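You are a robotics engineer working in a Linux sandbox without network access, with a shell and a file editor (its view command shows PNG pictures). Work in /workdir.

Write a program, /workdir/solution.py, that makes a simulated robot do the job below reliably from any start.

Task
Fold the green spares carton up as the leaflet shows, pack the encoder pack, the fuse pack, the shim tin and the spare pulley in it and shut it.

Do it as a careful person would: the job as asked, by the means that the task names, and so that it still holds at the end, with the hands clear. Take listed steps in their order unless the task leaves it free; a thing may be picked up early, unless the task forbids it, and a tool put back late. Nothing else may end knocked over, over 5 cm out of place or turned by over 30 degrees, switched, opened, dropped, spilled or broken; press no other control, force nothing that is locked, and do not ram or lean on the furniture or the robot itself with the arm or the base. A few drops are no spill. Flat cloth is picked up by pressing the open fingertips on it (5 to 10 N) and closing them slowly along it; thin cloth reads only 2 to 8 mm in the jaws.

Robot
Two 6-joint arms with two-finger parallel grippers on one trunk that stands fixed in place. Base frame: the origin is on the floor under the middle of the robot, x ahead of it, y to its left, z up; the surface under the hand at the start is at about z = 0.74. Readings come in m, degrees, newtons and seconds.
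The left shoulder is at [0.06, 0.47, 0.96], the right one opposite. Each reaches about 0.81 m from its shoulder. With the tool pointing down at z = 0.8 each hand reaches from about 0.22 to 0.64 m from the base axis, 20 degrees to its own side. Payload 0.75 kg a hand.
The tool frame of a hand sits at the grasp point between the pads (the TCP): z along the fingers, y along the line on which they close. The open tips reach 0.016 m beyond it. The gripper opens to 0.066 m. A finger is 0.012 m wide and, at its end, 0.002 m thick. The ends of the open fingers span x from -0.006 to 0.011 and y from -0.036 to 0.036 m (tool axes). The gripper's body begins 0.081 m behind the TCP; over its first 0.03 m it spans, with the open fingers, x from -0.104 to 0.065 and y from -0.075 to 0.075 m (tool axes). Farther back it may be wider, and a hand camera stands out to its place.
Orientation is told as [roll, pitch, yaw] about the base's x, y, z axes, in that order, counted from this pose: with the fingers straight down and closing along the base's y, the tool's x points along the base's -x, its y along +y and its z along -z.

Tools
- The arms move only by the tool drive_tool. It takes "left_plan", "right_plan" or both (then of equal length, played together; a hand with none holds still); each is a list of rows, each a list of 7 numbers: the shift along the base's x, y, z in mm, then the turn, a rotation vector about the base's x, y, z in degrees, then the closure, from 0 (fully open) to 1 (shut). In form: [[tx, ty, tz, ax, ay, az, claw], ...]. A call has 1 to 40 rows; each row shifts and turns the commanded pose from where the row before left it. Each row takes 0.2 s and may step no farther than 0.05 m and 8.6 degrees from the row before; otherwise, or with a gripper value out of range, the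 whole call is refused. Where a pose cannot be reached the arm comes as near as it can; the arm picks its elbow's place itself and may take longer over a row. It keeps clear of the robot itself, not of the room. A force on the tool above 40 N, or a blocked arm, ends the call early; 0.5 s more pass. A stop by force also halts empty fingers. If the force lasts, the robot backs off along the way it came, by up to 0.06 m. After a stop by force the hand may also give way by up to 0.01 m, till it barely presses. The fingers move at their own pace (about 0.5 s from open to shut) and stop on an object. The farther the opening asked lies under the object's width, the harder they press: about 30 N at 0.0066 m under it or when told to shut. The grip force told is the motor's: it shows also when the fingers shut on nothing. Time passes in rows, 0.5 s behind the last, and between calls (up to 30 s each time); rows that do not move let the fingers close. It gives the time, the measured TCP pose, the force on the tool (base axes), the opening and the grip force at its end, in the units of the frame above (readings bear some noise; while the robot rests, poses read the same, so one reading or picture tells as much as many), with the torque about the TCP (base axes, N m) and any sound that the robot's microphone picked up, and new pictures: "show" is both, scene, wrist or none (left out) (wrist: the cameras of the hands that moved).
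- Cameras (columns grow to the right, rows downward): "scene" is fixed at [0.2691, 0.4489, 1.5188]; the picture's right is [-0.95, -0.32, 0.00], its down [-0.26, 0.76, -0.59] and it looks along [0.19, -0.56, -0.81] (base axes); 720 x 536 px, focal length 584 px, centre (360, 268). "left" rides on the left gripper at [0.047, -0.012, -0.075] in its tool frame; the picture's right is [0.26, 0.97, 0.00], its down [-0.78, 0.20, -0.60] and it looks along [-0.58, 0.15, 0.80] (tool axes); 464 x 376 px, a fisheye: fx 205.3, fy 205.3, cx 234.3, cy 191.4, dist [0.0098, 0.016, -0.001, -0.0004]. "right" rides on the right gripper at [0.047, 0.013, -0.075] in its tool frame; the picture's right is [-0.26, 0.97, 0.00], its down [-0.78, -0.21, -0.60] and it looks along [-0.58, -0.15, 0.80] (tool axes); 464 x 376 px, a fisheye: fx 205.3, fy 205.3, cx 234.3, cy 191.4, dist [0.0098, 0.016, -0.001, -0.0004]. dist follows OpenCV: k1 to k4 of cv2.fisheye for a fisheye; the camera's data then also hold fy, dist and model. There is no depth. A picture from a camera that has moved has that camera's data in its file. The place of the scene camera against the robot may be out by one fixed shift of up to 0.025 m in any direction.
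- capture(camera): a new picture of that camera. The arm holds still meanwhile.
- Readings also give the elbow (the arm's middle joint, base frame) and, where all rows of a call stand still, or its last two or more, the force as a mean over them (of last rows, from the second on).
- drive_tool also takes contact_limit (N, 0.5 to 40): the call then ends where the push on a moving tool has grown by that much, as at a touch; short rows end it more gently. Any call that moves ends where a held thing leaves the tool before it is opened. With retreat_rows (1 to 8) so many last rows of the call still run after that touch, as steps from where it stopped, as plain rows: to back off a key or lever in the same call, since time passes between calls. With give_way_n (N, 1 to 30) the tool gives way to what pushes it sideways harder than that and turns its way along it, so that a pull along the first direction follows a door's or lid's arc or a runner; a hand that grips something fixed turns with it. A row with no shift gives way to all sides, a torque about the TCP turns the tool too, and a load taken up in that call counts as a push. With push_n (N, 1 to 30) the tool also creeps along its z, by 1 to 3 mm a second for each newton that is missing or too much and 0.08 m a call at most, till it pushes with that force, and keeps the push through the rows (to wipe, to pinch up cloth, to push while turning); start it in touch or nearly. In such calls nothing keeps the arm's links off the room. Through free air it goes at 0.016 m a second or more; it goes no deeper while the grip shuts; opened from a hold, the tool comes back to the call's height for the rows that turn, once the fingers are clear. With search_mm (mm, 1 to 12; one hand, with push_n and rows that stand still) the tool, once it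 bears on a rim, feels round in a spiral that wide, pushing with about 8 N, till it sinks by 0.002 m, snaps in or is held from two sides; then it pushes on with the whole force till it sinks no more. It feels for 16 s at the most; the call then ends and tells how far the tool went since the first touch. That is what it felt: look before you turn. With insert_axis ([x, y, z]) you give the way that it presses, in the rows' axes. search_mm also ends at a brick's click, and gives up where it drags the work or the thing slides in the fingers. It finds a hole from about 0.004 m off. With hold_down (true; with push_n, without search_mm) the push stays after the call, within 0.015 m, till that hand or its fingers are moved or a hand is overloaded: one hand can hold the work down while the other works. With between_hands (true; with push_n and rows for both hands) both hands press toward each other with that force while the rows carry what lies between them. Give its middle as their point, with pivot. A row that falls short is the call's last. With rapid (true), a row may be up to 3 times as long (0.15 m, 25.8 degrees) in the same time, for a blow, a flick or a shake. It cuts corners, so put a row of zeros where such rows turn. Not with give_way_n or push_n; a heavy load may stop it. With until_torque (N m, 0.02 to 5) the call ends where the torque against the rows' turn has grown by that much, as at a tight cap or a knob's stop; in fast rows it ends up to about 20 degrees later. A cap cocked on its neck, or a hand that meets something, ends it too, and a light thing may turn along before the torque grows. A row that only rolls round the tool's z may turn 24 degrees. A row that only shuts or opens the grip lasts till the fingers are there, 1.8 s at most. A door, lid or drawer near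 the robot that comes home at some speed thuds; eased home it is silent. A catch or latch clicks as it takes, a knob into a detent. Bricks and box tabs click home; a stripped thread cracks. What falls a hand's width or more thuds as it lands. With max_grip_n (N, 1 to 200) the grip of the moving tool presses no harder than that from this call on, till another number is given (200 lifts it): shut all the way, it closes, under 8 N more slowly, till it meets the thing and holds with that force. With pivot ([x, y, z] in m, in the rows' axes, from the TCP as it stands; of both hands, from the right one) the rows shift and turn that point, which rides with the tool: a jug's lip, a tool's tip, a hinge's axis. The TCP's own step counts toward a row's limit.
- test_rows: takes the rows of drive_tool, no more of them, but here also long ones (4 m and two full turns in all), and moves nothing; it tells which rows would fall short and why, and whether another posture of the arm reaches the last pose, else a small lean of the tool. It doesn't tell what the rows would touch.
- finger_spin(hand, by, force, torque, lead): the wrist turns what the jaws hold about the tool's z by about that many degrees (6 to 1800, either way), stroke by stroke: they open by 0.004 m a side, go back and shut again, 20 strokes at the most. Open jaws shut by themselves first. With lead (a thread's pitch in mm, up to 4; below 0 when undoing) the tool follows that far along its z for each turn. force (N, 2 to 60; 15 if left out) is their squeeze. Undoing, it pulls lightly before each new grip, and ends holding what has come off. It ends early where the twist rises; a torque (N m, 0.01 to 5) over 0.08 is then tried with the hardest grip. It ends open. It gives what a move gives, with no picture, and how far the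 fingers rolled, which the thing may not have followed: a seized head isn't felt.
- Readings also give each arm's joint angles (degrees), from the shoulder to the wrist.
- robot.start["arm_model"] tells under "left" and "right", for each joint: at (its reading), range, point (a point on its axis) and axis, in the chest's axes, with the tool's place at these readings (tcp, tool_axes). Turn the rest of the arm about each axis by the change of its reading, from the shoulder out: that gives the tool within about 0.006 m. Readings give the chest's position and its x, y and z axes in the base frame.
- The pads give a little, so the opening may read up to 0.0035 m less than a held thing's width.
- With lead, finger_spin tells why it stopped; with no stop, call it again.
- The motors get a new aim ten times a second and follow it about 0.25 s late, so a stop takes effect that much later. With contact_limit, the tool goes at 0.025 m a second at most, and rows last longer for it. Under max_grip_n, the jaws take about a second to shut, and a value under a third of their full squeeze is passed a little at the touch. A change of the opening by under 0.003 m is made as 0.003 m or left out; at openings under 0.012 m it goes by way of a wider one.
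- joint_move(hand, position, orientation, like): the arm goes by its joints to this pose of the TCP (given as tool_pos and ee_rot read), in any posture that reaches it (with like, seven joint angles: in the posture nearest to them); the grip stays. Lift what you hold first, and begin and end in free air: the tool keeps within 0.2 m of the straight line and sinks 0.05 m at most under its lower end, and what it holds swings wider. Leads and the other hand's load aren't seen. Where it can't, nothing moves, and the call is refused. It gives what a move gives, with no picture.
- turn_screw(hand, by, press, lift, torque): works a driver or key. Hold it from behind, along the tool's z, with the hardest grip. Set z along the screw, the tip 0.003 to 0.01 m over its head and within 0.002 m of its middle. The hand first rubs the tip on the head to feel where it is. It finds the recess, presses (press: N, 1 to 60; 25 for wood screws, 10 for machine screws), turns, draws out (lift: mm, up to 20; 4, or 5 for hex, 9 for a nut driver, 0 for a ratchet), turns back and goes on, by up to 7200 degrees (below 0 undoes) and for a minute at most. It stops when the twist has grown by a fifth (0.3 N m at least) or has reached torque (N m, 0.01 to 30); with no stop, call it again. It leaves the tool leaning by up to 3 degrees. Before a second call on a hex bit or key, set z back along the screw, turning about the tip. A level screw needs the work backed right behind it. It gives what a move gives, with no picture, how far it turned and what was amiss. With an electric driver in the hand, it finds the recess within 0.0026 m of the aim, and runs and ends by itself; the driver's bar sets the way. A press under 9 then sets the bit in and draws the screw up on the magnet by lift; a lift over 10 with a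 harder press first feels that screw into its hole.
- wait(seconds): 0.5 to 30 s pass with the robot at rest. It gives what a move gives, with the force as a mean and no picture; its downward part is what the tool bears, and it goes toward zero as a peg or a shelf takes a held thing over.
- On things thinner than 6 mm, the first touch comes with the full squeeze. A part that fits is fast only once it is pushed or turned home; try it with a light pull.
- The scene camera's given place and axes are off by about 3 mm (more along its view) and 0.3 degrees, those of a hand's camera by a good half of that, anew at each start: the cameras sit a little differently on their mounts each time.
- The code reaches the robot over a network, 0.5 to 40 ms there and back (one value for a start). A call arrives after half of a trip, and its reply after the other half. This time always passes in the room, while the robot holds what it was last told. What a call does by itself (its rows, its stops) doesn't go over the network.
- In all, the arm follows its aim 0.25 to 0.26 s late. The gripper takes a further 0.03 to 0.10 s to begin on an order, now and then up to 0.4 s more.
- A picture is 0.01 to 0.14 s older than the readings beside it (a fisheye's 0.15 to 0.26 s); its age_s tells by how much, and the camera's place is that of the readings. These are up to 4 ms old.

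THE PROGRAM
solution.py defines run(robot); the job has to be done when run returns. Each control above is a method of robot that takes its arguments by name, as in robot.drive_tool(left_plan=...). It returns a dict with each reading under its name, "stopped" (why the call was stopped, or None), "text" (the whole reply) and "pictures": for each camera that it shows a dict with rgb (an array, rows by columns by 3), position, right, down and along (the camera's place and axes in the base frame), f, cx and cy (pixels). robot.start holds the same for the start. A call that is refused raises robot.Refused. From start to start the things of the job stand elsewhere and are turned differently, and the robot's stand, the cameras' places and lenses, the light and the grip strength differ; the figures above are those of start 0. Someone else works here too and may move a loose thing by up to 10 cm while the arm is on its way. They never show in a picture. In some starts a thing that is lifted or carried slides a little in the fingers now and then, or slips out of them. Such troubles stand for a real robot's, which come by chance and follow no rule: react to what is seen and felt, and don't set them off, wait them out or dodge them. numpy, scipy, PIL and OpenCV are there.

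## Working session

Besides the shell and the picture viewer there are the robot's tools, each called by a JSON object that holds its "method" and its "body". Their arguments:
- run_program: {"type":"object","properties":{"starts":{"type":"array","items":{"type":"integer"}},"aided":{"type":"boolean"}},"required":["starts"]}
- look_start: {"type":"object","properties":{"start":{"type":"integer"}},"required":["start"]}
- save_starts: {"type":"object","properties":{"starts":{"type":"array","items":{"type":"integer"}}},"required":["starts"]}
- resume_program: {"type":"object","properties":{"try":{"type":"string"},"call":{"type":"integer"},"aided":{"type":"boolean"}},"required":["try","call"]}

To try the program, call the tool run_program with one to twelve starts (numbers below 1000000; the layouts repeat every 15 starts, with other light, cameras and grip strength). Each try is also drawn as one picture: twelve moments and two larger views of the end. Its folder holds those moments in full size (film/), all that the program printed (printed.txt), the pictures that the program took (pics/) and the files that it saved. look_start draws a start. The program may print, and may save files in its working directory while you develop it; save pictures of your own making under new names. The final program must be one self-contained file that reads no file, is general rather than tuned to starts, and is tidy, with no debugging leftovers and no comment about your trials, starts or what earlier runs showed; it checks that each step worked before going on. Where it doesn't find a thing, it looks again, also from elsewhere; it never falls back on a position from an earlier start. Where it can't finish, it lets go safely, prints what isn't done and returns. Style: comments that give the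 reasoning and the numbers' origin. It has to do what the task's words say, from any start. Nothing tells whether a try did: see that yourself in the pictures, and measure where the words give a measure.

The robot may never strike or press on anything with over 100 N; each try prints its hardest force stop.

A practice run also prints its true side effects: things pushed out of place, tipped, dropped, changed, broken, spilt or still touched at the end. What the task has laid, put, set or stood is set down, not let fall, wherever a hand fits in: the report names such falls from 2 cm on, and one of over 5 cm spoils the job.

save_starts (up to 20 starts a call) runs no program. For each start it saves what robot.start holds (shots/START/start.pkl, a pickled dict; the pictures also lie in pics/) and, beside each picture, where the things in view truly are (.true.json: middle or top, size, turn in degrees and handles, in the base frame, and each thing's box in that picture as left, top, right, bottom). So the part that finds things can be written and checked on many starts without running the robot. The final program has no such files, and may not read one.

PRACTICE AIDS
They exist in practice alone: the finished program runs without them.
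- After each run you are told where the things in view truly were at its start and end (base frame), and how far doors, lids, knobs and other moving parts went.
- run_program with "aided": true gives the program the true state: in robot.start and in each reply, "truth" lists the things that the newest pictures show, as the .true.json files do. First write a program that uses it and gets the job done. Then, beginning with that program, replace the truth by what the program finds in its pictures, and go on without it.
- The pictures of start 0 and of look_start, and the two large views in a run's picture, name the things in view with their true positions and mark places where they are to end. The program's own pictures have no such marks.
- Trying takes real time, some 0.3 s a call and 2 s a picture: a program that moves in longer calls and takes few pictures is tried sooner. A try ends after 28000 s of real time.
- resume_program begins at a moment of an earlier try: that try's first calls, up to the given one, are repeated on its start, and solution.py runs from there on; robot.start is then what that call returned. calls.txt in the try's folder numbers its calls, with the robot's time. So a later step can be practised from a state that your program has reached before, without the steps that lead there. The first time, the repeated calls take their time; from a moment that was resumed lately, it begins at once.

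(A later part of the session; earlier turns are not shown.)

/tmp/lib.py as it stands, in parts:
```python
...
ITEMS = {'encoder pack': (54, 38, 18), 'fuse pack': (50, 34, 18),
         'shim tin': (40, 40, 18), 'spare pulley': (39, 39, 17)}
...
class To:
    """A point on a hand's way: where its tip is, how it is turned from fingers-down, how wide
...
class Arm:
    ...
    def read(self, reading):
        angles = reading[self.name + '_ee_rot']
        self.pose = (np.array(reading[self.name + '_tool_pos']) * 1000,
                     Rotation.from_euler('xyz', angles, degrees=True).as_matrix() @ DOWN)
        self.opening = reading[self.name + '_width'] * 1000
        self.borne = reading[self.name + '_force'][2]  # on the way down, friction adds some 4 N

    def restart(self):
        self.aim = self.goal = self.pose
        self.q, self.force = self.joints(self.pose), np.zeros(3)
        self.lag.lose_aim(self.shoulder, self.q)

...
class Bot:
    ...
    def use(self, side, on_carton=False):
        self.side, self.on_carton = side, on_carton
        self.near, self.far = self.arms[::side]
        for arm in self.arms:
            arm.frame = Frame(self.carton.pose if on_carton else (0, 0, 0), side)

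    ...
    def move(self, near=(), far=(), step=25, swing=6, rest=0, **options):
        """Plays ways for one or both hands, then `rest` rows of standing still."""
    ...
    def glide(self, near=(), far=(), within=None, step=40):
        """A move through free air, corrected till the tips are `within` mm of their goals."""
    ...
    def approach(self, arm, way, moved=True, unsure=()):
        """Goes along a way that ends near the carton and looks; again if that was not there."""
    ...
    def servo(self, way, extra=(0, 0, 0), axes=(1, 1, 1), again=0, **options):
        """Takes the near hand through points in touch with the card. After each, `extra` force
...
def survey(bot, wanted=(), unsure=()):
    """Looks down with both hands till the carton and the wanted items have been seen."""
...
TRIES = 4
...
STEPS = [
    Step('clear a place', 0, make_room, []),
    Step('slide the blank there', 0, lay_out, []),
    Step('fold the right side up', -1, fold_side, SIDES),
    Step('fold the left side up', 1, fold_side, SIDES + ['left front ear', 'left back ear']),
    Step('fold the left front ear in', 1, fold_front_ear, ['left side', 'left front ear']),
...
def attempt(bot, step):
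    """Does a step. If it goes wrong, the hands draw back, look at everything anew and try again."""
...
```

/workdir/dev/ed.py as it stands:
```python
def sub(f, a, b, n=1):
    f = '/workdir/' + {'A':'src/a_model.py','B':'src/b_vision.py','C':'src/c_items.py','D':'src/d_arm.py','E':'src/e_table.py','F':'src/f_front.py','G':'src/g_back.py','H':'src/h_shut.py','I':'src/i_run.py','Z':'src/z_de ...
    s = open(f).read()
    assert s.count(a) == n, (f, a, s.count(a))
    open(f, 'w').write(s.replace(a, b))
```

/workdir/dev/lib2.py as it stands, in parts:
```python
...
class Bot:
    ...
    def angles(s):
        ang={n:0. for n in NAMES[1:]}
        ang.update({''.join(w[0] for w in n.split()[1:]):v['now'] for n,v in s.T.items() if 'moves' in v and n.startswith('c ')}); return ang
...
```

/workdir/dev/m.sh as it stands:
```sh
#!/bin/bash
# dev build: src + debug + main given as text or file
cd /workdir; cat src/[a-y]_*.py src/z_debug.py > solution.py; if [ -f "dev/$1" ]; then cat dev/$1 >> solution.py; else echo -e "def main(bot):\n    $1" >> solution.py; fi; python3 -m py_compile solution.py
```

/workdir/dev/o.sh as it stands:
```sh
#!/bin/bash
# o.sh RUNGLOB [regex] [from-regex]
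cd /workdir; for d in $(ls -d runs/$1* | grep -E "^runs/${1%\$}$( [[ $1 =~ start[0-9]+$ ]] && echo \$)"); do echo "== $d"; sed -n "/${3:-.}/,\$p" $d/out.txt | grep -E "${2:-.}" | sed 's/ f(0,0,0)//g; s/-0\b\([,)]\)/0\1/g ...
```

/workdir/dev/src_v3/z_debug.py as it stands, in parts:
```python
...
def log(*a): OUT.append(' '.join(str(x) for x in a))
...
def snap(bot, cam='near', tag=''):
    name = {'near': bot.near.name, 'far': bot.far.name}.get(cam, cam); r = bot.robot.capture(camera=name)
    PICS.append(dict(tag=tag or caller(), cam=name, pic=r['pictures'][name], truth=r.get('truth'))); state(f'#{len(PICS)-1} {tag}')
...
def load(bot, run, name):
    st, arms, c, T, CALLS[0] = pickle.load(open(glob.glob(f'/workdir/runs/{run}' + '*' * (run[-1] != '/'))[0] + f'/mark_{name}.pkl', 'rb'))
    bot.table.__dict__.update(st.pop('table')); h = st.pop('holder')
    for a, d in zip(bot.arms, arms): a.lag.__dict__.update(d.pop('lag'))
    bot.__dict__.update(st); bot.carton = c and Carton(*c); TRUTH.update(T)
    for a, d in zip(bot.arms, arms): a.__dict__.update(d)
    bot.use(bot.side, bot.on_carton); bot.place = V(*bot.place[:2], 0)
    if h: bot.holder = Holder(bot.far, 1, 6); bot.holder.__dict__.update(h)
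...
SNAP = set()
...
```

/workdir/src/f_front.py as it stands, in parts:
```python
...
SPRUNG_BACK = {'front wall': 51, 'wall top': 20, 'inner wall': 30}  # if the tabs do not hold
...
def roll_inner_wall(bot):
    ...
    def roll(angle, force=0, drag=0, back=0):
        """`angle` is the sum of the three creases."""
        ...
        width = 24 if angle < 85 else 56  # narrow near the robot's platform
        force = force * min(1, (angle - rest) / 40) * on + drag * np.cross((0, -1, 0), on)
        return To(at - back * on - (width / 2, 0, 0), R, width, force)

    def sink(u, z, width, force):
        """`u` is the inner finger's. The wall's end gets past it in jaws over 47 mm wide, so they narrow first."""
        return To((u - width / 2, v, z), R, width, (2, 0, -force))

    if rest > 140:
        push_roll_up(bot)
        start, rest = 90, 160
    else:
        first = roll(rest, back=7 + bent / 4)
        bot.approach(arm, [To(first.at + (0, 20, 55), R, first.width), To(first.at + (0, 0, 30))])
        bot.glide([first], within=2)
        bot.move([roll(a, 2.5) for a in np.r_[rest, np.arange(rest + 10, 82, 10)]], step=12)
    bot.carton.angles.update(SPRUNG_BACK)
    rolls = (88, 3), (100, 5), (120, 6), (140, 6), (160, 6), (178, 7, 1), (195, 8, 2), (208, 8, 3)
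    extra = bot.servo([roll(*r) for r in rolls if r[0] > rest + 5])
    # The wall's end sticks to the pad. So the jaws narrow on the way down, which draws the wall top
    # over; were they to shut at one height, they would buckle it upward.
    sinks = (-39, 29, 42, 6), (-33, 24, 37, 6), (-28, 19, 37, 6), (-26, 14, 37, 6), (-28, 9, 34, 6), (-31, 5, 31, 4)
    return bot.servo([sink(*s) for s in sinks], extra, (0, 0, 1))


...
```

```bash
cd /workdir; W=200 dev/o.sh 112_start66 "Again|push_roll|roll_inner|pinch|pushed|heard|>> #[0-9]+ \(" "Again" | sed 's/ L(.*//; s/true ([-0-9,]*) est None//; s/ls=.*fw=/fw=/' | cut -c1-140 | head -50
```

```text
== runs/112_start66
Again Trying to roll the inner wall in and lock it: forced lock_front:1705 _pinch:2397
[443] roll_inner_wall:1657 R(-112,57,116) e(2.2,0.9,3.5) F(-4,8,1) w56/0 
   >> #9 roll_inner_wall:1657 r m0.91 fix(-3.7,-0.2,-6.0,-0.9,-4.1,2.1) true (409,48,-2) est (-5.3,-3.1,0.2)  fw=52 wt=53~41 iw=23~35
[444] roll_inner_wall:1658 R(-115,57,83) e(-1.0,1.1,0.2) F(0,0,3) w56/0 
[446] roll_inner_wall:1659 R(-95,56,67) e(-0.5,-0.5,0.3) F(-4,7,2) w56/0 
[446] roll_inner_wall:1662 R(-81,57,65) e(2.1,0.6,-0.2) f(1,0,-1) F(-7,10,1) w56/0
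   >> #10 (0,0,0)   fw=60 wt=58 iw=23
[447] roll_inner_wall:1662 R(-63,59,55) e(1.6,2.8,-3.6) f(1,0,-4) F(-7,10,1) w56/0
   >> #11 (-1,0,2)   fw=71 wt=68 iw=27
[448] roll_inner_wall:1662 R(-55,59,43) e(-1.5,3.0,-4.1) f(0,0,-5) F(-7,8,2) w56/0
   >> #12 (0,-1,3)   fw=79 wt=76 iw=29
[449] roll_inner_wall:1662 R(-55,58,35) e(-1.0,2.2,-2.6) f(0,-1,-5) F(2,-1,5) w56/0
   >> #13 (0,-2,4)   fw=79 wt=84 iw=32
[450] roll_inner_wall:1662 R(-55,58,32) e(0.6,1.7,-0.2) f(-1,-2,-5) F(0,4,8) w56/0
   >> #14 (1,-3,3)   fw=80 wt=78 iw=45
[451] roll_inner_wall:1666 R(-50,57,32) e(10.3,1.5,3.0) f(2,0,-3) F(9,-13,1) w42/2
   >> #15 (0,0,1)   fw=80 wt=79 iw=43
[452] roll_inner_wall:1666 R(-47,57,24) e(5.1,1.1,0.1) f(2,0,-5) F(-6,8,5) w37/0
   >> #16 (0,0,1)   fw=85 wt=83 iw=47
[453] roll_inner_wall:1666 R(-44,57,17) e(3.4,1.5,-2.0) f(2,0,-5) F(-7,11,5) w37/3
   >> #17 (0,0,2)   fw=89 wt=95 iw=39
[454] roll_inner_wall:1666 R(-43,56,14) e(1.7,0.9,-0.2) f(2,0,-4) F(-2,0,7) w36/3
   >> #18 (0,0,2)   fw=91 wt=97 iw=39
[455] roll_inner_wall:1666 R(-45,56,8) e(0.7,1.1,-0.6) f(2,0,-4) F(-5,5,8) w33/2
   >> #19 (0,0,3)   fw=91 wt=98 iw=46
[457] roll_inner_wall:1666 R(-46,56,7) e(0.0,0.0,0.0) F(-1,0,1) w31/1
[458] roll_inner_wall:1666 R(-44,57,0) e(2.5,2.2,-4.9) f(2,0,-1) F(4,-9,4) w31/1
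   >> #20 (0,0,6)   fw=90 wt=98 iw=52
[460] pinch:928 R(-53,59,2) e(5.2,3.0,-2.9) f(0,0,6) F(10,-12,-10) w14/18 
[462] pinch:930 R(-55,59,2) e(-1.9,0.0,-2.6) f(0,0,3) F(0,1,-4) w9/18 
[477] press_tabs_home:1679
```

```bash
cd /workdir; grep -nE "41[0-4]\.[0-9]" runs/110_start66/calls.txt | cut -c1-100 | head; cat > dev/x10.py <<'EOF'
_pr = push_roll_up
def push_roll_up(bot):
    _pr(bot); snap(bot, 'near', 'pushed')
SNAP.add('roll_inner_wall'); SNAP.add('push_roll_up')
def main(bot):
    keep = [dict(a.__dict__) for a in bot.arms]; lags = [dict(a.lag.__dict__) for a in bot.arms]
    load(bot, '103_start66/', 'front')
    for a, d, l in zip(bot.arms, keep, lags):
        a.__dict__.update({k: v for k, v in d.items() if k not in ('mount', 'fixes', 'fix', 'hold_fix', 'lag')}); a.read(bot.robot.start); a.restart()
    bot.holder = None; bot.use(1)
    survey(bot, set(ITEMS), dict.fromkeys(STEPS[7].creases, (0, 105)))
    global TRIES; TRIES = 2
    log(attempt(bot, STEPS[7]))
EOF
dev/m.sh x10.py
```

```text
248:248 411.6 s drive_tool
```

{"method": "resume_program", "body": {"try": "110_start66", "call": 248, "aided": true}}

```text
start 66: the program ran to its end; ended at 522 s after 108 calls; force stops 0; side effects: kit box is still touched; kit box inner is still touched; kit box back is still touched; kit box right front ear is still touched; picture: runs/113_start66/film.png
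truly, at the start (base frame, m): green spares carton middle [0.389, 0.121, 0.741], turned -88.0 degrees; encoder pack middle [0.413, 0.32, 0.749], turned -14.0 degrees; green spares carton inside top [0.391, 0.121, 0.743], turned -88.0 degrees; fuse pack middle [0.472, -0.077, 0.749], turned 106.0 degrees; shim tin middle [0.308, -0.143, 0.749], turned 119.0 degrees; spare pulley middle [0.489, 0.302, 0.748], turned 88.0 degrees; green spares carton right front ear middle [0.307, 0.005, 0.741], turned to -0.0 degrees (shut 90.0, open 0.0); green spares carton right side middle [0.392, 0.008, 0.741], turned to 0.0 degrees (shut 90.0, open 0.0); green spares carton right back ear middle [0.475, 0.01, 0.741], turned to 0.0 degrees (shut 90.0, open 0.0); green spares carton left front ear middle [0.3, 0.231, 0.741], turned to -0.0 degrees (shut 90.0, open 0.0); green spares carton left side middle [0.386, 0.234, 0.741], turned to 0.0 degrees (shut 90.0, open 0.0); green spares carton front wall middle [0.306, 0.118, 0.741], turned to -0.0 degrees (shut 90.0, open 0.0); green spares carton wall top middle [0.281, 0.117, 0.741], turned to -0.0 degrees (shut 90.0, open 0.0); yellow tray middle [0.405, 0.42, 0.752], turned -180.0 degrees; green spares carton inner wall middle [0.256, 0.117, 0.741], turned to 0.0 degrees (shut 90.0, open 0.0); green spares carton back wall middle [0.472, 0.123, 0.741], turned to -0.0 degrees (shut 90.0, open 0.0)
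truly, at the end (base frame, m): green spares carton middle [0.415, 0.043, 0.742], turned -86.0 degrees; encoder pack middle [0.413, 0.32, 0.749], turned -14.0 degrees; green spares carton inside top [0.416, 0.043, 0.743], turned -86.0 degrees; shim tin middle [0.288, -0.226, 0.749], turned 119.0 degrees; spare pulley middle [0.489, 0.302, 0.748], turned 88.0 degrees; green spares carton right front ear middle [0.365, -0.025, 0.762], turned to 96.9 degrees (shut 90.0, open 0.0); green spares carton back wall middle [0.498, 0.049, 0.741], turned to 0.2 degrees (shut 90.0, open 0.0); green spares carton inner wall middle [0.336, 0.037, 0.759], turned to 96.6 degrees (shut 90.0, open 0.0); green spares carton right side middle [0.421, -0.047, 0.763], turned to 92.0 degrees (shut 90.0, open 0.0); green spares carton front wall middle [0.334, 0.037, 0.751], turned to 25.6 degrees (shut 90.0, open 0.0); green spares carton wall top middle [0.316, 0.036, 0.764], turned to 79.6 degrees (shut 90.0, open 0.0); green spares carton left back ear middle [0.482, 0.157, 0.763], turned to -45.1 degrees (shut 90.0, open 0.0); green spares carton left side middle [0.408, 0.134, 0.763], turned to 91.0 degrees (shut 90.0, open 0.0); green spares carton lid middle [0.576, 0.055, 0.741], turned to 0.0 degrees (shut 90.0, open 0.0); green spares carton left front ear middle [0.355, 0.103, 0.763], turned to 95.6 degrees (shut 90.0, open 0.0); green spares carton left lid wing middle [0.571, 0.158, 0.742], turned to 1.4 degrees (shut 90.0, open 0.0)
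truly, parts that move: green spares carton right front ear turns from 90 (shut) to 0 (open) degrees: -0 at the start, -0 to 102.7 on the way, 96.9 at the end; green spares carton right side turns from 90 (shut) to 0 (open) degrees: 0 at the start, 0 to 92.1 on the way, 92 at the end; green spares carton right back ear turns from 90 (shut) to 0 (open) degrees: 0 at the start, -43 to 0 on the way, -42.9 at the end; green spares carton left front ear turns from 90 (shut) to 0 (open) degrees: -0 at the start, -0 to 100.6 on the way, 95.6 at the end; green spares carton left side turns from 90 (shut) to 0 (open) degrees: 0 at the start, 0 to 92.1 on the way, 91 at the end; green spares carton front wall turns from 90 (shut) to 0 (open) degrees: -0 at the start, -0 to 90.6 on the way, 25.6 at the end; green spares carton wall top turns from 90 (shut) to 0 (open) degrees: -0 at the start, -0 to 97.1 on the way, 79.6 at the end; green spares carton inner wall turns from 90 (shut) to 0 (open) degrees: 0 at the start, 0 to 109.1 on the way, 96.6 at the end
```

```bash
cd /workdir; W=240 dev/o.sh 113_start66 "Again|push_roll|roll_inner|pinch|pushed|heard|>> #[0-9]+ \(|False|True" | sed 's/ L(.*w66\/0//; s/true ([-0-9,]*) est None//; s/ls=.*fw=/fw=/' | cut -c1-170 | head -60; cat dev/mont.py | head -30
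```

```text
== runs/113_start66
[446] roll_inner_wall:1657 R(-119,54,104) e(-1.5,-2.1,0.1) F(-4,10,1) w24/0 
   >> #5 roll_inner_wall:1657 r m0.71 fix(-3.2,0.3,-6.1,-1.4,-3.9,2.0) true (407,49,-2) est (-7.0,-5.2,-0.1)  fw=52~70 wt=54~-1 iw=64~0
[447] roll_inner_wall:1658 R(-120,56,74) e(-2.2,0.2,-0.4) F(-2,3,1) w24/0 
[448] roll_inner_wall:1658 R(-119,56,75) e(-0.8,0.1,0.3) F(-5,8,0) w24/0 
[450] roll_inner_wall:1659 R(-91,58,82) e(4.6,1.6,1.8) f(1,0,0) F(-5,10,0) w24/0 
[451] roll_inner_wall:1662 R(-95,59,82) e(5.9,2.8,1.1) f(1,0,0) F(6,-12,-2) w55/0 
   >> #6 (0,-1,-1)   fw=52 wt=54 iw=64
[452] roll_inner_wall:1662 R(-80,62,84) e(9.5,6.0,2.0) f(3,-1,-1) F(-5,9,0) w55/0 
   >> #7 (-1,-3,-3)   fw=52 wt=54 iw=64
[452] roll_inner_wall:1662 R(-63,62,75) e(11.6,6.2,-2.9) f(4,-3,-6) F(-6,11,0) w55/0 
   >> #8 (-3,-3,-1)   fw=52 wt=54 iw=64
[453] roll_inner_wall:1662 R(-66,57,67) e(-2.5,1.0,-3.2) f(1,-3,-5) F(-6,9,0) w55/0 
   >> #9 (-2,-3,0)   fw=52 wt=54 iw=64
[454] roll_inner_wall:1662 R(-66,53,55) e(-10.2,-2.3,-4.1) f(0,-3,-5) F(-6,10,2) w55/0 
   >> #10 (-1,-3,2)   fw=52 wt=54 iw=64
[455] roll_inner_wall:1662 R(-60,53,44) e(-6.8,-2.7,-3.4) f(0,-3,-5) F(-6,9,2) w55/0 
   >> #11 (0,-2,3)   fw=52 wt=54 iw=64
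[456] roll_inner_wall:1662 R(-60,53,35) e(-6.3,-2.9,-2.6) f(-1,-2,-5) F(1,-1,2) w55/0 
   >> #12 (0,-1,5)   fw=52 wt=54 iw=64
[456] roll_inner_wall:1662 R(-61,54,29) e(-5.1,-1.8,-2.5) f(-1,-1,-4) F(1,-2,3) w55/0 
   >> #13 (0,-1,6)   fw=52 wt=54 iw=64
[457] roll_inner_wall:1666 R(-62,54,29) e(-1.4,-1.8,0.4) f(2,0,0) F(5,-13,-4) w44/9 
   >> #14 (0,0,6)   fw=54 wt=48 iw=69
[458] roll_inner_wall:1666 R(-59,54,31) e(-7.2,-2.1,6.9) f(2,0,0) F(-14,17,14) w43/20 
   >> #15 (0,0,1)   fw=59 wt=35 iw=77
[459] roll_inner_wall:1666 R(-61,51,23) e(-14.1,-4.4,3.7) f(2,0,-5) F(-15,14,16) w42/20 
   >> #16 (0,0,-2)   lbe=-45 rbe=-43 fw=52 wt=37
[461] roll_inner_wall:1666 R(-59,48,14) e(-16.2,-5.1,0.2) f(2,0,-8) F(-13,11,13) w41/14 
   >> #17 (0,0,-2)   lbe=-45 rbe=-43 fw=54 wt=37
[462] roll_inner_wall:1666 R(-59,48,13) e(-16.1,-5.0,4.5) f(2,0,-8) F(-15,16,19) w40/20 
   >> #18 (0,0,-5)   lbe=-45 rbe=-43 fw=54 wt=37
[463] roll_inner_wall:1666 R(-58,46,7) e(-13.9,-6.4,2.2) f(2,0,-9) F(-7,0,15) w39/18 
   >> #19 (0,0,-7)   lbe=-45 rbe=-43 fw=55 wt=36
[464] pinch:928 R(-70,59,0) e(1.6,3.4,-5.0) f(0,0,-7) F(10,-13,-5) w37/17 
[467] pinch:930 R(-68,59,2) e(1.8,0.0,-0.2) f(0,0,3) F(7,-13,-7) w37/17 
Again Trying to roll the inner wall in and lock it: the double wall is not in the fingers lock_front:1705 pinch:932
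[505] push_roll_up:1622 R(-88,54,86) e(-3.5,-0.9,2.5) F(1,-2,4) w46/0 
   >> #25 push_roll_up:1622 r m0.84 fix(-5.0,0.3,-7.3,-0.5,-4.9,2.3) true (408,42,0) est (-1.7,-6.5,-0.7)  fw=44 wt=44~80 iw=64~24
[506] push_roll_up:1623 R(-84,55,58) e(0.5,0.5,1.3) F(-2,3,3) w46/0 
[508] push_roll_up:1624 R(-83,56,35) e(1.1,1.2,-2.5) f(0,0,-1) F(-1,1,3) w46/0 
[508] push_roll_up:1625 R(-70,59,34) e(5.4,3.3,-2.6) f(3,0,-2) F(-5,8,3) w43/1 
   >> #26 (-1,0,0)   fw=52 wt=55 iw=64
[509] push_roll_up:1625 R(-67,57,36) e(-2.5,1.8,-0.6) f(2,0,-2) F(-10,12,8) w44/3 
   >> #27 (1,-3,0)   fw=57 wt=55 iw=64
[510] push_roll_up:1625 R(-48,55,43) e(5.8,0.0,6.9) f(4,-3,-2) F(-6,10,10) w43/0 
   >> #28 (-1,0,0)   fw=85 wt=55 iw=64
[510] push_roll_up:1625 R(-43,54,43) e(-0.1,-0.5,6.8) f(2,0,-2) F(-10,14,14) w44/2 
   >> #29 (-2,0,0)   fw=91 wt=55 iw=64
   >> #30 pushed   fw=91 wt=55 iw=64
[512] roll_inner_wall:1662 R(-48,59,45) e(4.7,3.4,-2.1) f(1,0,-3) F(-7,10,1) w56/0 
   >> #31 (-1,0,1)   fw=52 wt=55 iw=64
[513] roll_inner_wall:1662 R(-59,57,34) e(-5.2,1.6,-3.6) f(-1,0,-6) F(0,1,6) w56/1 
   >> #32 (1,-1,2)   fw=38 wt=64 iw=63
[514] roll_inner_wall:1662 R(-64,55,29) e(-8.3,-0.4,-3.2) f(-1,-1,-7) F(-1,3,7) w56/2 
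   >> #33 (2,-3,2)   fw=27 wt=67 iw=64
[515] roll_inner_wall:1666 R(-69,52,28) e(-8.8,-3.1,-1.0) f(2,0,-4) F(-1,-4,3) w43/3 
   >> #34 (0,0,2)   fw=25 wt=71 iw=61
[516] roll_inner_wall:1666 R(-65,48,29) e(-14.6,-5.9,5.0) f(2,0,-4) F(-15,16,15) w40/6 
   >> #35 (0,0,-1)   fw=26 wt=79 iw=52
import sys,pickle,cv2,numpy as np,glob
# usage: mont.py run[_startN] idx,idx,...|all|cam [cols] [width] [gamma]
def pics(pat):
    return pickle.load(open(sorted(glob.glob(f'/workdir/runs/{pat}' if '_' in pat else f'/workdir/runs/{pat}*'))[-1]+'/log.pkl','rb'))
if __name__=='__main__':
  cols=int(sys.argv[3]) if len(sys.argv)>3 else 3
  W=int(sys.argv[4]) if len(sys.argv)>4 else 464
  g=float(sys.argv[5]) if len(sys.argv)>5 else 0.7
  ims=[]
  for pat in sys.argv[1].split(','):
    L=pics(pat); a=sys.argv[2]
    idx=[i for i,e in enumerate(L) if a=='all' or e['cam']==a] if a[0].isalpha() else [int(x) for x in a.split(',')]
    for i in idx:
        e=L[i]; im=e['pic']['rgb']; im=(255*(im/255.)**g).astype('u1')
        if e['cam']=='scene' and e.get('truth'):
            c=[t for t in e['truth'] if t['name']=='green spares carton']
            if c:
                p=e['pic']; d=np.array(c[0]['centre'])+[0.03,0,0.03]-p['position']; z=d@p['along']
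                x=d@p['right']/z*p['f']+p['cx']; y=d@p['down']/z*p['f']+p['cy']; h=0.2/z*p['f']
                im=cv2.warpAffine(im,np.array([[W/2/h,0,W/2-x*W/2/h],[0,W/2/h,W*.405-y*W/2/h]]),(W,int(W*.81)),flags=cv2.INTER_CUBIC)
        im=cv2.resize(im,(W,int(W*.81)),interpolation=cv2.INTER_CUBIC)
        cv2.putText(im,f"{i} {e['tag']}",(4,16),0,0.5,(255,0,0),2); ims.append(im)
  while len(ims)%cols: ims.append(0*ims[0])
  cv2.imwrite('/tmp/m.png',np.vstack([np.hstack(ims[i:i+cols]) for i in range(0,len(ims),cols)])[:,:,::-1])
```

```bash
cd /workdir; python3 - <<'EOF'
exec(open('/workdir/dev/ed.py').read())
sub('F', """    if rest > 140:
        push_roll_up(bot)
        start, rest = 90, 160
    else:
        first = roll(rest, back=7 + bent / 4)
        bot.approach(arm, [To(first.at + (0, 20, 55), R, first.width), To(first.at + (0, 0, 30))])
        bot.glide([first], within=2)
        bot.move([roll(a, 2.5) for a in np.r_[rest, np.arange(rest + 10, 82, 10)]], step=12)
    bot.carton.angles.update(SPRUNG_BACK)
    rolls = (88, 3), (100, 5), (120, 6), (140, 6), (160, 6), (178, 7, 1), (195, 8, 2), (208, 8, 3)
    extra = bot.servo([roll(*r) for r in rolls if r[0] > rest + 5])
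    # The wall's end sticks to the pad. So the jaws narrow on the way down, which draws the wall top
    # over; were they to shut at one height, they would buckle it upward.
    sinks = (-39, 29, 42, 6), (-33, 24, 37, 6), (-28, 19, 37, 6), (-26, 14, 37, 6), (-28, 9, 34, 6), (-31, 5, 31, 4)
    return bot.servo([sink(*s) for s in sinks], extra, (0, 0, 1))
""", """    if rest > 140:
        push_roll_up(bot)
        extra, sinks = np.zeros(3), [(-26, 38, 36, 2), (-27, 28, 36, 4)]
    else:
        first = roll(rest, back=7 + bent / 4)
        bot.approach(arm, [To(first.at + (0, 20, 55), R, first.width), To(first.at + (0, 0, 30))])
        bot.glide([first], within=2)
        bot.move([roll(a, 2.5) for a in np.r_[rest, np.arange(rest + 10, 82, 10)]], step=12)
        bot.carton.angles.update(SPRUNG_BACK)
        rolls = (88, 3), (100, 5), (120, 6), (140, 6), (160, 6), (178, 7, 1), (195, 8, 2), (208, 8, 3)
        extra, sinks = bot.servo([roll(*r) for r in rolls if r[0] > rest + 5]), [(-39, 29, 42, 6), (-33, 24, 37, 6)]
    # The wall's end sticks to the pad. So the jaws narrow on the way down, which draws the wall top
    # over; were they to shut at one height, they would buckle it upward.
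    sinks += (-28, 19, 37, 6), (-26, 14, 37, 6), (-28, 9, 34, 6), (-31, 5, 31, 4)
    return bot.servo([sink(*s) for s in sinks], extra, (0, 0, 1))
""")
EOF
sed -i 's/    bot.holder = None; bot.use(1)/    bot.holder = None; bot.use(1); bot.carton.angles.update(SPRUNG_BACK)/; s/TRIES = 2/TRIES = 1/' dev/x10.py; dev/m.sh x10.py; sed -n 1,280p src/b_vision.py | grep -n "def locate" -A62
```

```text
238:def locate(carton, view, pose_trust, unsure=()):
239-    """The carton as a view shows it, starting from what is known, or None if less than half of
240-    its edges show. `unsure` gives the range of each crease that may have changed."""
241-    near = 20, 14, 9, 6, 4, 3, 2
242-    fits = [match(carton, view, pose_trust, unsure, near)]
243-    if fits[0][0] < 0.7:  # from close by, 10 mm of error are 40 pixels
244-        fits.append(match(carton, view, pose_trust, unsure, (45, 45, 30, 30) + near))
245-    share, found, view.fix = max(fits, key=lambda result: result[0])
246-    return found if share > 0.5 else None
247-
248-
249-# The fingers' outline near the tips, measured in wrist pictures: for each straight edge its
250-# start (y from the jaw), its direction, a way out of the finger and the stretch used.
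251-FINGER_LINES = [
252-    ((-1.44, 0, 16), (-0.305, 0.07, -1), (-1, 0, 0), range(3, 36, 2)),
253-    ((8.21, 2, 16), (0.206, 0.412, -1), (1, 1, 0), range(3, 36, 2)),
254-    ((0, 0, 15.35), (1, 0, 0), (0, 0, 1), range(7)),
255-]
256-
257-
258-def finger_edges(width):
259-    rows = [np.array([V(*start) + V(0, width / 2, 0) + s * V(*along), along, out]) * [1, side, 1]
260-            for side in (1, -1) for start, along, out, stretch in FINGER_LINES for s in stretch]
261-    return np.moveaxis(rows, 1, 0)
262-
263-
264-def mount_error(view, R, width):
265-    """How far (tool axes) a wrist camera sits from its given place, by its own fingertips."""
266-    cam = view.camera()
267-    at, along, out = (a @ R.T for a in finger_edges(width))
268-    at, x = at + view.tcp, np.zeros(3)
269-    for reach in (10, 6, 3, 2):
270-        pixel = project(cam, at - R @ x)
271-        normal = (project(cam, at - R @ x + along) - pixel)[:, ::-1] * [1, -1]
272-        normal *= (np.sign(np.sum((project(cam, at - R @ x + out) - pixel) * normal, 1)) / norm(normal))[:, None]
273-        offsets = np.arange(-reach - 1, reach + 1.01, 0.5)
274-        bright = sample(view.bright, pixel[:, None] + normal[:, None] * offsets[:, None])
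275-        shift, height = peaks(bright[:, 4:] - bright[:, :-4], offsets[2:-2])
276-        found = pixel + normal * shift[:, None]
277-        x = solve(lambda x: np.sum((found - project(cam, at - R @ x)) * normal, 1),
278-                  x, np.zeros(3), np.full(3, 2.), height > 25, reach)
279-    return x
280-
```

{"method": "resume_program", "body": {"try": "110_start66", "call": 248, "aided": true}}

```text
start 66: the program ran to its end; ended at 478 s after 58 calls; force stops 0; side effects: none; picture: runs/114_start66/film.png
truly, at the start (base frame, m): green spares carton middle [0.389, 0.121, 0.741], turned -88.0 degrees; encoder pack middle [0.413, 0.32, 0.749], turned -14.0 degrees; green spares carton inside top [0.391, 0.121, 0.743], turned -88.0 degrees; fuse pack middle [0.472, -0.077, 0.749], turned 106.0 degrees; shim tin middle [0.308, -0.143, 0.749], turned 119.0 degrees; spare pulley middle [0.489, 0.302, 0.748], turned 88.0 degrees; green spares carton right front ear middle [0.307, 0.005, 0.741], turned to -0.0 degrees (shut 90.0, open 0.0); green spares carton right side middle [0.392, 0.008, 0.741], turned to 0.0 degrees (shut 90.0, open 0.0); green spares carton right back ear middle [0.475, 0.01, 0.741], turned to 0.0 degrees (shut 90.0, open 0.0); green spares carton left front ear middle [0.3, 0.231, 0.741], turned to -0.0 degrees (shut 90.0, open 0.0); green spares carton left side middle [0.386, 0.234, 0.741], turned to 0.0 degrees (shut 90.0, open 0.0); green spares carton front wall middle [0.306, 0.118, 0.741], turned to -0.0 degrees (shut 90.0, open 0.0); green spares carton wall top middle [0.281, 0.117, 0.741], turned to -0.0 degrees (shut 90.0, open 0.0); yellow tray middle [0.405, 0.42, 0.752], turned -180.0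 degrees; green spares carton inner wall middle [0.256, 0.117, 0.741], turned to 0.0 degrees (shut 90.0, open 0.0); green spares carton back wall middle [0.472, 0.123, 0.741], turned to -0.0 degrees (shut 90.0, open 0.0)
truly, at the end (base frame, m): green spares carton middle [0.403, 0.056, 0.742], turned -93.0 degrees; encoder pack middle [0.413, 0.32, 0.749], turned -14.0 degrees; green spares carton inside top [0.405, 0.056, 0.743], turned -93.0 degrees; shim tin middle [0.288, -0.226, 0.749], turned 119.0 degrees; spare pulley middle [0.489, 0.302, 0.748], turned 88.0 degrees; green spares carton wall top middle [0.344, 0.059, 0.786], turned to 70.9 degrees (shut 90.0, open 0.0); green spares carton inner wall middle [0.35, 0.059, 0.766], turned to 103.1 degrees (shut 90.0, open 0.0); green spares carton right side middle [0.398, -0.035, 0.763], turned to 92.0 degrees (shut 90.0, open 0.0); green spares carton front wall middle [0.341, 0.059, 0.763], turned to 89.2 degrees (shut 90.0, open 0.0); green spares carton left side middle [0.408, 0.147, 0.763], turned to 92.0 degrees (shut 90.0, open 0.0); green spares carton right back ear middle [0.474, -0.055, 0.764], turned to -42.9 degrees (shut 90.0, open 0.0); green spares carton left back ear middle [0.484, 0.16, 0.764], turned to -45.1 degrees (shut 90.0, open 0.0); green spares carton back wall middle [0.486, 0.052, 0.742], turned to -0.1 degrees (shut 90.0, open 0.0); green spares carton right lid wing middle [0.561, -0.055, 0.742], turned to 0.1 degrees (shut 90.0, open 0.0); green spares carton left lid wing middle [0.572, 0.15, 0.742], turned to 1.4 degrees (shut 90.0, open 0.0); green spares carton lid middle [0.564, 0.048, 0.742], turned to 0.0 degrees (shut 90.0, open 0.0)
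truly, parts that move: green spares carton right front ear turns from 90 (shut) to 0 (open) degrees: -0 at the start, -0 to 89.6 on the way, 89.6 at the end; green spares carton right side turns from 90 (shut) to 0 (open) degrees: 0 at the start, 0 to 92.1 on the way, 92 at the end; green spares carton right back ear turns from 90 (shut) to 0 (open) degrees: 0 at the start, -43 to 0 on the way, -42.9 at the end; green spares carton left front ear turns from 90 (shut) to 0 (open) degrees: -0 at the start, -0 to 89.6 on the way, 89.6 at the end; green spares carton left side turns from 90 (shut) to 0 (open) degrees: 0 at the start, 0 to 92.1 on the way, 92 at the end; green spares carton front wall turns from 90 (shut) to 0 (open) degrees: -0 at the start, -0 to 90 on the way, 89.2 at the end; green spares carton wall top turns from 90 (shut) to 0 (open) degrees: -0 at the start, -0 to 71.6 on the way, 70.9 at the end; green spares carton inner wall turns from 90 (shut) to 0 (open) degrees: 0 at the start, 0 to 110.8 on the way, 103.1 at the end
```

```bash
cd /workdir; W=240 dev/o.sh 114_start66 "Again|push_roll|roll_inner|pinch|pushed|heard|>> #[0-9]+ \(|False|True|press_tabs|lock_front" | sed 's/ L(.*w66\/0//; s/true ([-0-9,]*) est None//; s/ls=.*fw=/fw=/; s/lbe=-45 rbe=-43//' | cut -c1-150 | head -60
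```

```text
== runs/114_start66
[444] push_roll_up:1622 R(-79,53,86) e(-2.0,-1.5,1.7) F(0,-2,4) w46/0 
   >> #5 push_roll_up:1622 r m0.87 fix(-4.8,0.4,-5.1,-0.4,-4.4,2.2) true (407,50,-2) est (-5.2,-5.8,-1.2)  fw=52 wt=54~82 iw=64~32
[445] push_roll_up:1623 R(-77,55,57) e(0.6,0.1,0.4) F(-2,1,3) w46/0 
[447] push_roll_up:1624 R(-78,56,38) e(-0.2,1.0,-0.3) f(0,0,-1) F(1,-2,4) w46/0 
[448] push_roll_up:1625 R(-62,61,36) e(6.8,5.3,0.0) f(3,0,-2) F(-4,9,4) w43/0 L(61,-30,5) e(-0.1,-0.1,-0.0) f(-2,0,-15) F(1,1,16) w65/0 
   >> #6 (0,-2,0)   fw=59 wt=54 iw=64
[448] push_roll_up:1625 R(-58,58,37) e(2.3,2.2,0.4) f(3,-2,-2) F(-5,10,2) w43/1 L(61,-30,5) e(-0.1,-0.2,-0.0) f(-1,1,-15) F(3,0,15) w65/0 
   >> #7 (0,-3,0)   fw=64 wt=54 iw=64
[449] push_roll_up:1625 R(-54,55,37) e(-2.1,-0.4,0.8) f(3,-3,-2) F(-5,8,2) w43/1 L(61,-30,5) e(-0.1,-0.2,-0.0) f(-1,1,-15) F(3,0,16) w65/0 
   >> #8 (0,-3,0)   fw=70 wt=54 iw=64
[450] push_roll_up:1625 R(-46,52,37) e(-2.6,-3.1,0.7) f(3,-3,-2) F(-7,10,3) w43/1 L(61,-30,5) e(-0.1,-0.2,-0.0) f(-1,2,-15) F(7,3,14) w65/0 
   >> #9 (0,-2,0)   fw=83 wt=54 iw=64
   >> #10 pushed   fw=83 wt=54 iw=64
[451] roll_inner_wall:1666 R(-46,55,37) e(-1.8,-1.0,-1.1) f(2,0,-2) F(-9,11,0) w36/0 L(61,-30,5) e(-0.1,-0.2,-0.0) f(-1,0,-15) F(8,5,14) w65/0 
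   >> #11 (0,0,1)   fw=87 wt=54 iw=64
[452] roll_inner_wall:1666 R(-45,55,28) e(-0.4,-0.7,0.3) f(2,0,-3) F(-1,-3,5) w36/1 L(61,-30,5) e(-0.1,-0.3,-0.0) f(-1,0,-15) F(9,6,14) w65/0 
   >> #12 (0,0,1)   fw=88 wt=60 iw=67
[453] roll_inner_wall:1666 R(-46,57,17) e(0.7,1.3,-2.3) f(2,0,-5) F(-3,2,5) w36/1 L(61,-30,5) e(-0.2,-0.3,-0.0) f(0,1,-15) F(4,3,14) w65/0 
   >> #13 (0,0,2)   fw=86 wt=67 iw=74
[454] roll_inner_wall:1666 R(-45,58,11) e(-0.7,2.1,-3.4) f(2,0,-4) F(-10,13,4) w36/3 L(61,-30,5) e(-0.2,-0.4,-0.0) f(0,1,-15) F(3,2,13) w65/0 
   >> #14 (0,0,5)   fw=85 wt=66 iw=76
[455] roll_inner_wall:1666 R(-46,56,9) e(-0.8,0.4,-0.3) f(2,0,-1) F(-2,2,5) w33/4 L(61,-30,5) e(-0.3,-0.5,0.2) f(0,1,-15) F(0,2,14) w65/0 
   >> #15 (0,0,5)    fw=87 wt=66 iw=82
[456] roll_inner_wall:1666 R(-48,55,8) e(0.0,0.0,0.0) F(-1,0,2) w30/3 STOP stopped in row 1 (right hand): the held thing left the tool; the commanded 
[457] roll_inner_wall:1666 R(-47,56,1) e(-0.0,0.3,-3.7) f(2,0,1) F(2,-7,6) w29/0 
   >> #16 (0,0,8)    fw=87 wt=68 iw=84
[459] pinch:928 R(-56,56,2) e(4.6,0.5,-3.2) f(0,0,8) F(11,-16,-7) w9/20 
[466] press_tabs_home:1676 
   >> #17 press_tabs_home:1676 l m0.90 fix(-0.8,-4.0,-4.5,-0.9,-1.5,-0.7) true (405,53,-3) est (0.5,-3.1,-0.4) tilt 1  wt=70~75 iw=110~105
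[467] press_tabs_home:1677 L(-55,-61,56) e(0.6,-1.0,0.5) F(1,2,3) w0/15 
[469] press_tabs_home:1679 L(-57,-63,45) e(-1.1,-3.0,-0.5) f(0,0,-4) F(2,-1,8) w0/16 
[470] press_tabs_home:1679 L(-57,-63,45) e(-0.9,-2.9,-0.6) f(0,0,-12) F(3,1,19) w0/16 
[471] press_tabs_home:1679 L(-57,-63,45) e(-0.9,-2.9,-0.7) f(0,0,-19) F(0,-1,26) w0/15 
[472] press_tabs_home:1679 L(-57,-63,45) e(-0.9,-2.9,-0.7) f(0,0,-26) F(1,0,32) w0/16 
[474] press_tabs_home:1682 R(-64,61,8) e(0.2,-1.4,3.2) F(2,-4,-1) w20/0 
[476] press_tabs_home:1684 L(-59,-63,55) e(-0.9,0.0,1.1) F(0,0,-5) w0/16 
[478] press_tabs_home:1685 R(-65,61,74) e(-1.4,0.4,-3.9) F(1,0,-5) w20/0 
Again Trying to roll the inner wall in and lock it: the tabs have not clicked lock_front:1710 press_tabs_home:1688
False
```

```bash
cd /workdir; cat src/c_items.py; grep -n "def pack" -B32 -A62 src/h_shut.py src/g_back.py | cut -d- -f3- | cut -c1-125 | head -130
```

```text
# ---------------------------------------------------------------- seeing the spares

# Length, width and height, measured in the pictures; what is as long as wide is round.
ITEMS = {'encoder pack': (54, 38, 18), 'fuse pack': (50, 34, 18),
         'shim tin': (40, 40, 18), 'spare pulley': (39, 39, 17)}

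# The part of the table that the arms work on, as a map with a cell every CELL mm.
CELL = 1.5
MAP = np.moveaxis(np.mgrid[200:710:CELL, -460:460:CELL], 0, -1)


def cell(xy):
    k = np.round((np.asarray(xy)[..., :2] - MAP[0, 0]) / CELL).astype(int).clip(0, np.array(MAP.shape[:2]) - 1)
    return k[..., 0], k[..., 1]


def disc(diameter):
    return cv2.getStructuringElement(cv2.MORPH_ELLIPSE, (int(diameter / CELL) | 1,) * 2)


def colours(view):
    """Masks of each item's colour, of what is 'flat' (table or card) and of what is 'seen' (not
    behind an arm). Colours are taken against the table's, which takes out the camera's cast."""
    r, g, b = cv2.split(view.rgb)
    red, yellow = (r - g) / (view.bright + 15), (g - b) / (view.bright + 15)
    wood = (red > 0.02) & (red < 0.13) & (yellow > 0.04) & (yellow < 0.18)
    wood &= view.bright > 0.5 * np.percentile(view.bright, 80)
    if wood.sum() < 500:
        raise Trouble('the table is not in view')
    red, yellow = red - np.median(red[wood]), yellow - np.median(yellow[wood])
    light = view.bright / np.median(view.bright[wood])
    card = (red < -0.12) & (yellow > -0.11) & (view.green > 0.5)
    dark = (light < 0.5) & (abs(red + 0.04) < 0.06) & (yellow > -0.16) & (yellow < -0.02) | (light < 0.15)
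    dark &= view.green < 0.5  # not the shade in the carton
    solid = cv2.morphologyEx(dark.astype('u1'), cv2.MORPH_OPEN, square(3))
    _, parts, sizes, _ = cv2.connectedComponentsWithStats(solid)
    arms = (parts > 0) & (sizes[parts, cv2.CC_STAT_AREA] > 12000)  # they join the dark rim
    seen = cv2.dilate(arms.astype('u1'), square(5)) == 0
    return {'encoder pack': (yellow < -0.16) & (red < -0.08),
            'fuse pack': (yellow > 0.09) & (abs(red) < 0.07),
            'shim tin': seen & (light > 0.45) & (yellow < -0.04) & (yellow > -0.15) & (red < -0.02) & ~card,
            'spare pulley': seen & dark & (view.green < 0.25),
            'tray': (yellow > 0.09) | (red > 0.1),
            'flat': card | (abs(red) < 0.04) & (abs(yellow) < 0.05) & ~dark,
            'seen': seen}


def from_above(view, mask, z):
    """A mask laid on the map, as if all that it shows lay at height z over the table."""
    pixels = project(view.camera(), np.dstack([MAP, np.full(MAP.shape[:2], TABLE + z)]))
    return (sample(mask.astype('f4'), pixels) > 0.5).astype('u1')


def match_outline(outline, size, eye, top):
    """Place and yaw of the block or drum whose outline, thrown from the eye on the plane of its
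    top, is most like a convex outline; and how far they still differ (mm)."""
    length, width, height = size
    angles = np.arange(0, 360, 10)
    ways = np.c_[cosd(angles), sind(angles)]
    reach = (outline @ ways.T).max(0)
    shrink = (eye[2] - top) / (eye[2] - top + height)  # the foot is farther from the eye
    A, fits = np.c_[ways, np.ones(len(ways))], []
    for yaw in np.arange(0, 180, 2) if length > width else [0]:
        half = ((length * abs(cosd(angles - yaw)) + width * abs(sind(angles - yaw))) / 2
                if length > width else width / 2)
        x = np.r_[outline.mean(0), 0]
        for _ in range(3):
            rim = ways @ x[:2] + half
            miss = reach - x[2] - np.maximum(rim, shrink * rim + (1 - shrink) * ways @ eye[:2])
            x = x + np.linalg.lstsq(A, miss, rcond=None)[0]
        fits.append((np.hypot(miss.std(), x[2] / 2), x[0], x[1], yaw))
    misfit, *pose = min(fits)
    return V(*pose), misfit


def find_item(view, masks, name, near=None, within=np.inf, floor=0):
    """x, y and yaw of an item, or None. Of the patches of its colour the best shaped counts."""
    size = ITEMS[name]
    patch = from_above(view, masks[name], floor + size[2])
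    patch = cv2.morphologyEx(patch, cv2.MORPH_OPEN, square(2))
    patch = cv2.morphologyEx(patch, cv2.MORPH_CLOSE, disc(16 if name == 'shim tin' else 7))  # over the print
    best = (5. if floor else 3., None)  # in the carton, shade and fingers cut into the outline
    for contour in cv2.findContours(patch, cv2.RETR_EXTERNAL, cv2.CHAIN_APPROX_SIMPLE)[0]:
        hull = cv2.convexHull(contour)
        area = cv2.contourArea(hull)
        if 0.5 < area * CELL ** 2 / (size[0] * size[1]) < 2.2 and cv2.contourArea(contour) > 0.75 * area:
            pose, misfit = match_outline(MAP[hull[:, 0, 1], hull[:, 0, 0]], size, view.camera()['at'],
                                         TABLE + floor + size[2])
            if misfit < best[0] and (near is None or norm(pose[:2] - near[:2]) < within):
                best = misfit, pose
    return best[1]


def footprint(pose, size, grow=0):
    """Points round an item's foot."""
    length, width, _ = size
    a = np.arange(0, 360, 30)
    rim = np.c_[cosd(a), sind(a)]
    rim = (np.sign(rim) if length > width else rim) * (V(length, width) / 2 + grow)
    return pose[:2] + rim @ rz(pose[2])[:2, :2].T


def paint(image, outline):
    rows, columns = cell(outline)
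    cv2.fillPoly(image, [np.c_[columns, rows].astype('i4')], 1)


def room_round(taken):
    """Each cell's distance from the nearest one that is taken."""
    return cv2.distanceTransform((taken == 0).astype('u1'), cv2.DIST_L2, 5).clip(0, 999) * CELL


class Table:
    """Where the items lie and what else stands on the table."""

    def __init__(self):
        self.items, self.packed = {}, {}
        self.seen, self.flat, self.trays, self.tall = np.zeros((4, *MAP.shape[:2]), 'u1')

    def take_in(self, view, side):
        """Adds a view from above by the hand on that side. Returns the items it shows."""
        masks, shown = colours(view), []
        flat = masks['flat'].astype('u1')
        for name, size in ITEMS.items():
            pose = None if name in self.packed else find_item(view, masks, name)
            if pose is None:
                continue
            corners = [(*p, TABLE + z) for p in footprint(pose, size, 5) for z in (0, size[2])]
            cv2.fillConvexPoly(flat, cv2.convexHull(project(view.camera(), np.array(corners)).astype('i4')), 1)
            moved = name not in self.items or norm(pose[:2] - self.items[name][:2]) > 30
            if moved or side * pose[1] > 0:  # a hand judges best what it will pick up
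                self.items[name] = pose
            shown.append(name)
        self.seen |= from_above(view, masks['seen'], 0)
        self.flat |= from_above(view, flat & masks['seen'], 0)  # parallax hides a different strip each time
        self.trays |= from_above(view, masks['tray'] & masks['seen'], 15)
        return shown

    def standing(self):
        """What stands about, without the thin rim of the card."""
        return cv2.morphologyEx(self.seen & (1 - self.flat), cv2.MORPH_OPEN, disc(9))

    def note_tall(self):
        """Marks whatever stands within reach and is not one of the low yellow and red trays. The
        marks stay, for from another side its colours may pass for a tray's or the card's."""
        trays = cv2.morphologyEx(cv2.morphologyEx(self.trays, cv2.MORPH_OPEN, disc(5)), cv2.MORPH_CLOSE, disc(60))
        within = (MAP[..., 0] > self.edge() + 40) & (MAP[..., 0] < 610)
        self.tall |= cv2.morphologyEx(self.standing() & (room_round(trays) > 20) & within, cv2.MORPH_OPEN, disc(20))

    def taken(self, but):
        taken = self.standing()
        for name, pose in self.items.items():
            if name != but:
                paint(taken, footprint(pose, ITEMS[name]))
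        return taken

    def edge(self):
        """x of the table's near edge."""
        middle = abs(MAP[0, :, 1]) < 330
        floor = self.standing()[:80, middle].sum(1) > 0.5 * self.seen[:80, middle].sum(1)
        return MAP[np.flatnonzero(np.r_[True, floor])[-1], 0, 0]

    def station(self, pose, near, far, right, left):
        """The pose nearest to the given one that has so much free table on each side."""
        x, xs, ys = max(pose[0], self.edge() + near), MAP[:, 0, 0], MAP[0, :, 1]
        lane = self.standing()[(xs > x - near + 20) & (xs < x + far)].sum(0)
        y = min(pose[1] + np.arange(-60, 61, 5),
                key=lambda y: lane[(ys > y - right) & (ys < y + left)].sum() + 2 * abs(y - pose[1]))
        return V(x, y, pose[2])


# Each spare's place (u, v) in the order of packing. They leave room for the fingers, and for
# the tuck and the wings, which come down outside ROOM (least u, most u, most |v|). The front left
# corner stays empty: the wall is pinched there, and a finger would draw an item under the tuck.
SPOTS = {'encoder pack': (23, 47), 'fuse pack': (-8, -48), 'shim tin': (34, -5), 'spare pulley': (-16, 5)}
ROOM = -45, 58, 80
OVER_WALLS = GRASP_HEIGHT + 58


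def in_carton(bot, pose):
    """A pose on the table as seen from the carton."""
    return V(*(pose[:2] - bot.carton.pose[:2]) @ rz(bot.carton.pose[2])[:2, :2], pose[2] - bot.carton.pose[2])


def fits(name, pose, margin=0):
    rim = footprint(pose, ITEMS[name], margin)
    return rim[:, 0].min() > ROOM[0] and rim[:, 0].max() < ROOM[1] and abs(rim[:, 1]).max() < ROOM[2]


def free_spot(bot, name):
    """The item's own spot, or the nearest one that the items already packed leave free."""
    others = [footprint(pose, ITEMS[other]).astype('f4') for other, pose in bot.table.packed.items()]

    def cost(spot):
        fingers = np.add(spot, np.outer((1, -1), (0, ITEMS[name][1] / 2 + 6)))
        rim = np.r_[footprint(V(*spot, 0), ITEMS[name]), fingers, [spot]]
        gap = min((-cv2.pointPolygonTest(other, tuple(p), True) for other in others for p in rim), default=4)
        return norm(np.subtract(spot, SPOTS[name])) + 30 * max(0, 4 - gap)

    return min((spot for spot in product(range(-22, 37, 2), range(-52, 53, 2)) if fits(name, V(*spot, 0), 3)), key=cost)


src/h_shut.py:35:def pack(bot, name):
    bring(bot, TO_PACK)
    seen = bot.table.items[name]
    if not fits(name, in_carton(bot, seen)):  # else it has slipped out just over its place
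        seen = put_in(bot, name)
    if not fits(name, in_carton(bot, seen), -3):
        raise Trouble(f'the {name} lies in the way of the lid')
    bot.table.packed[name] = in_carton(bot, seen)
    del bot.table.items[name]


def put_in(bot, name):
    """Sets an item in the carton. Returns where it is seen to lie then."""
    grasp = pick_up(bot, name, to_pack=True)
    if grasp.lean != PACKING_LEAN or grasp.width > ITEMS[name][1]:
        lay_aside(bot, grasp)
        grasp = pick_up(bot, name, to_pack=True)
    arm, lean, spot = grasp.arm, grasp.lean, free_spot(bot, name)
    bot.glide(**bot.way(arm, [over(bot.table.items[name], CARRIED, grasp.yaw, lean)]), step=15)
    bot.use(1, on_carton=True)
    beside = (0, 165 * arm.side)
    bot.glide(**bot.way(arm, [over(beside, CARRIED, 0, lean), over(beside, OVER_WALLS, 0, lean)]), step=22)
    check_held(grasp)
    bot.approach(arm, [over(spot, OVER_WALLS, 0, lean)])
    set_down(bot, grasp, spot, 0, CARD, 6)
    lookout = over((spot[0] - 8, 0), 80, 0, lean, OPEN)  # from farther back, a fingertip covers the item
    bot.glide(**bot.way(arm, [over(spot, 70, 0, lean), lookout]))
    view = bot.look(arm)
    seen = find_item(view, colours(view), name, bot.carton.pose, 100, CARD)
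    if seen is None:
        raise Trouble(f'the {name} is not to be seen in the carton')
    return seen


def behind_lid(angle, u, force=0, back_wall=90):
    """The shut fingers on the lid's back, at u of the blank; `angle` is the sum of its two creases."""
    R, back_wall = HANGING @ rx(-38), min(angle, back_wall)
    at, on = touch('lid', dict(FLAPS, **{'back wall': back_wall, 'lid': angle - back_wall}), u, 0, R, (1, -1))
    return To(at, R, 0, force * on)


def lid_slope(bot):
    return bot.carton.angles['back wall'] + bot.carton.angles['lid']


def get_behind_lid(bot):
    """Returns the lid's slope."""
    def behind(back, up, width=0):
        to = behind_lid(lid_slope(bot), 198, back_wall=bot.carton.angles['back wall'])
        return To(to.at + (back, 0, up), to.R, width)

    bot.near.tip = BETWEEN
    known = bot.carton.angles
    unsure = {name: (max(0, known[name] - 18), known[name] + 18) for name in ('back wall', 'lid')}
    bot.approach(bot.near, [behind(55, 60, OPEN), behind(50, 40, OPEN)], unsure=unsure)
    bot.glide([behind(45, 35), behind(18, 3)], step=20)
    return lid_slope(bot)


def crease_lid(bot):
    """Bending the lid's crease would tip the carton over, so its front wall is pinched for the
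    first 45 degrees, from aside, out of the flaps' way."""
    bring(bot, TO_SHUT)
```

```bash
cd /workdir; cat runs/102_start72/printed.txt; tail -3 runs/102_start72/calls.txt
cp -r src dev/src_v4a
```

```text
Trying to clear a place: the fuse pack is not in the fingers
Trying to clear a place: the fuse pack is out of reach
Trying to clear a place: the fuse pack is out of reach
Trying to clear a place: the fuse pack is out of reach
Not done: clear a place; slide the blank there; fold the right side up; fold the left side up; fold the left front ear in; fold the right front ear in; fold the front wall up; roll the inner wall in and lock it; fold the right back ear in; fold the left back ear in; fold the back wall up; fold the left wing; fold the right wing; fold the tuck; raise the lid; pack the encoder pack; pack the fuse pack; pack the shim tin; pack the spare pulley; crease the lid; shut the lid
95 108.4 s drive_tool
96 110.9 s drive_tool
97 113.1 s drive_tool
```

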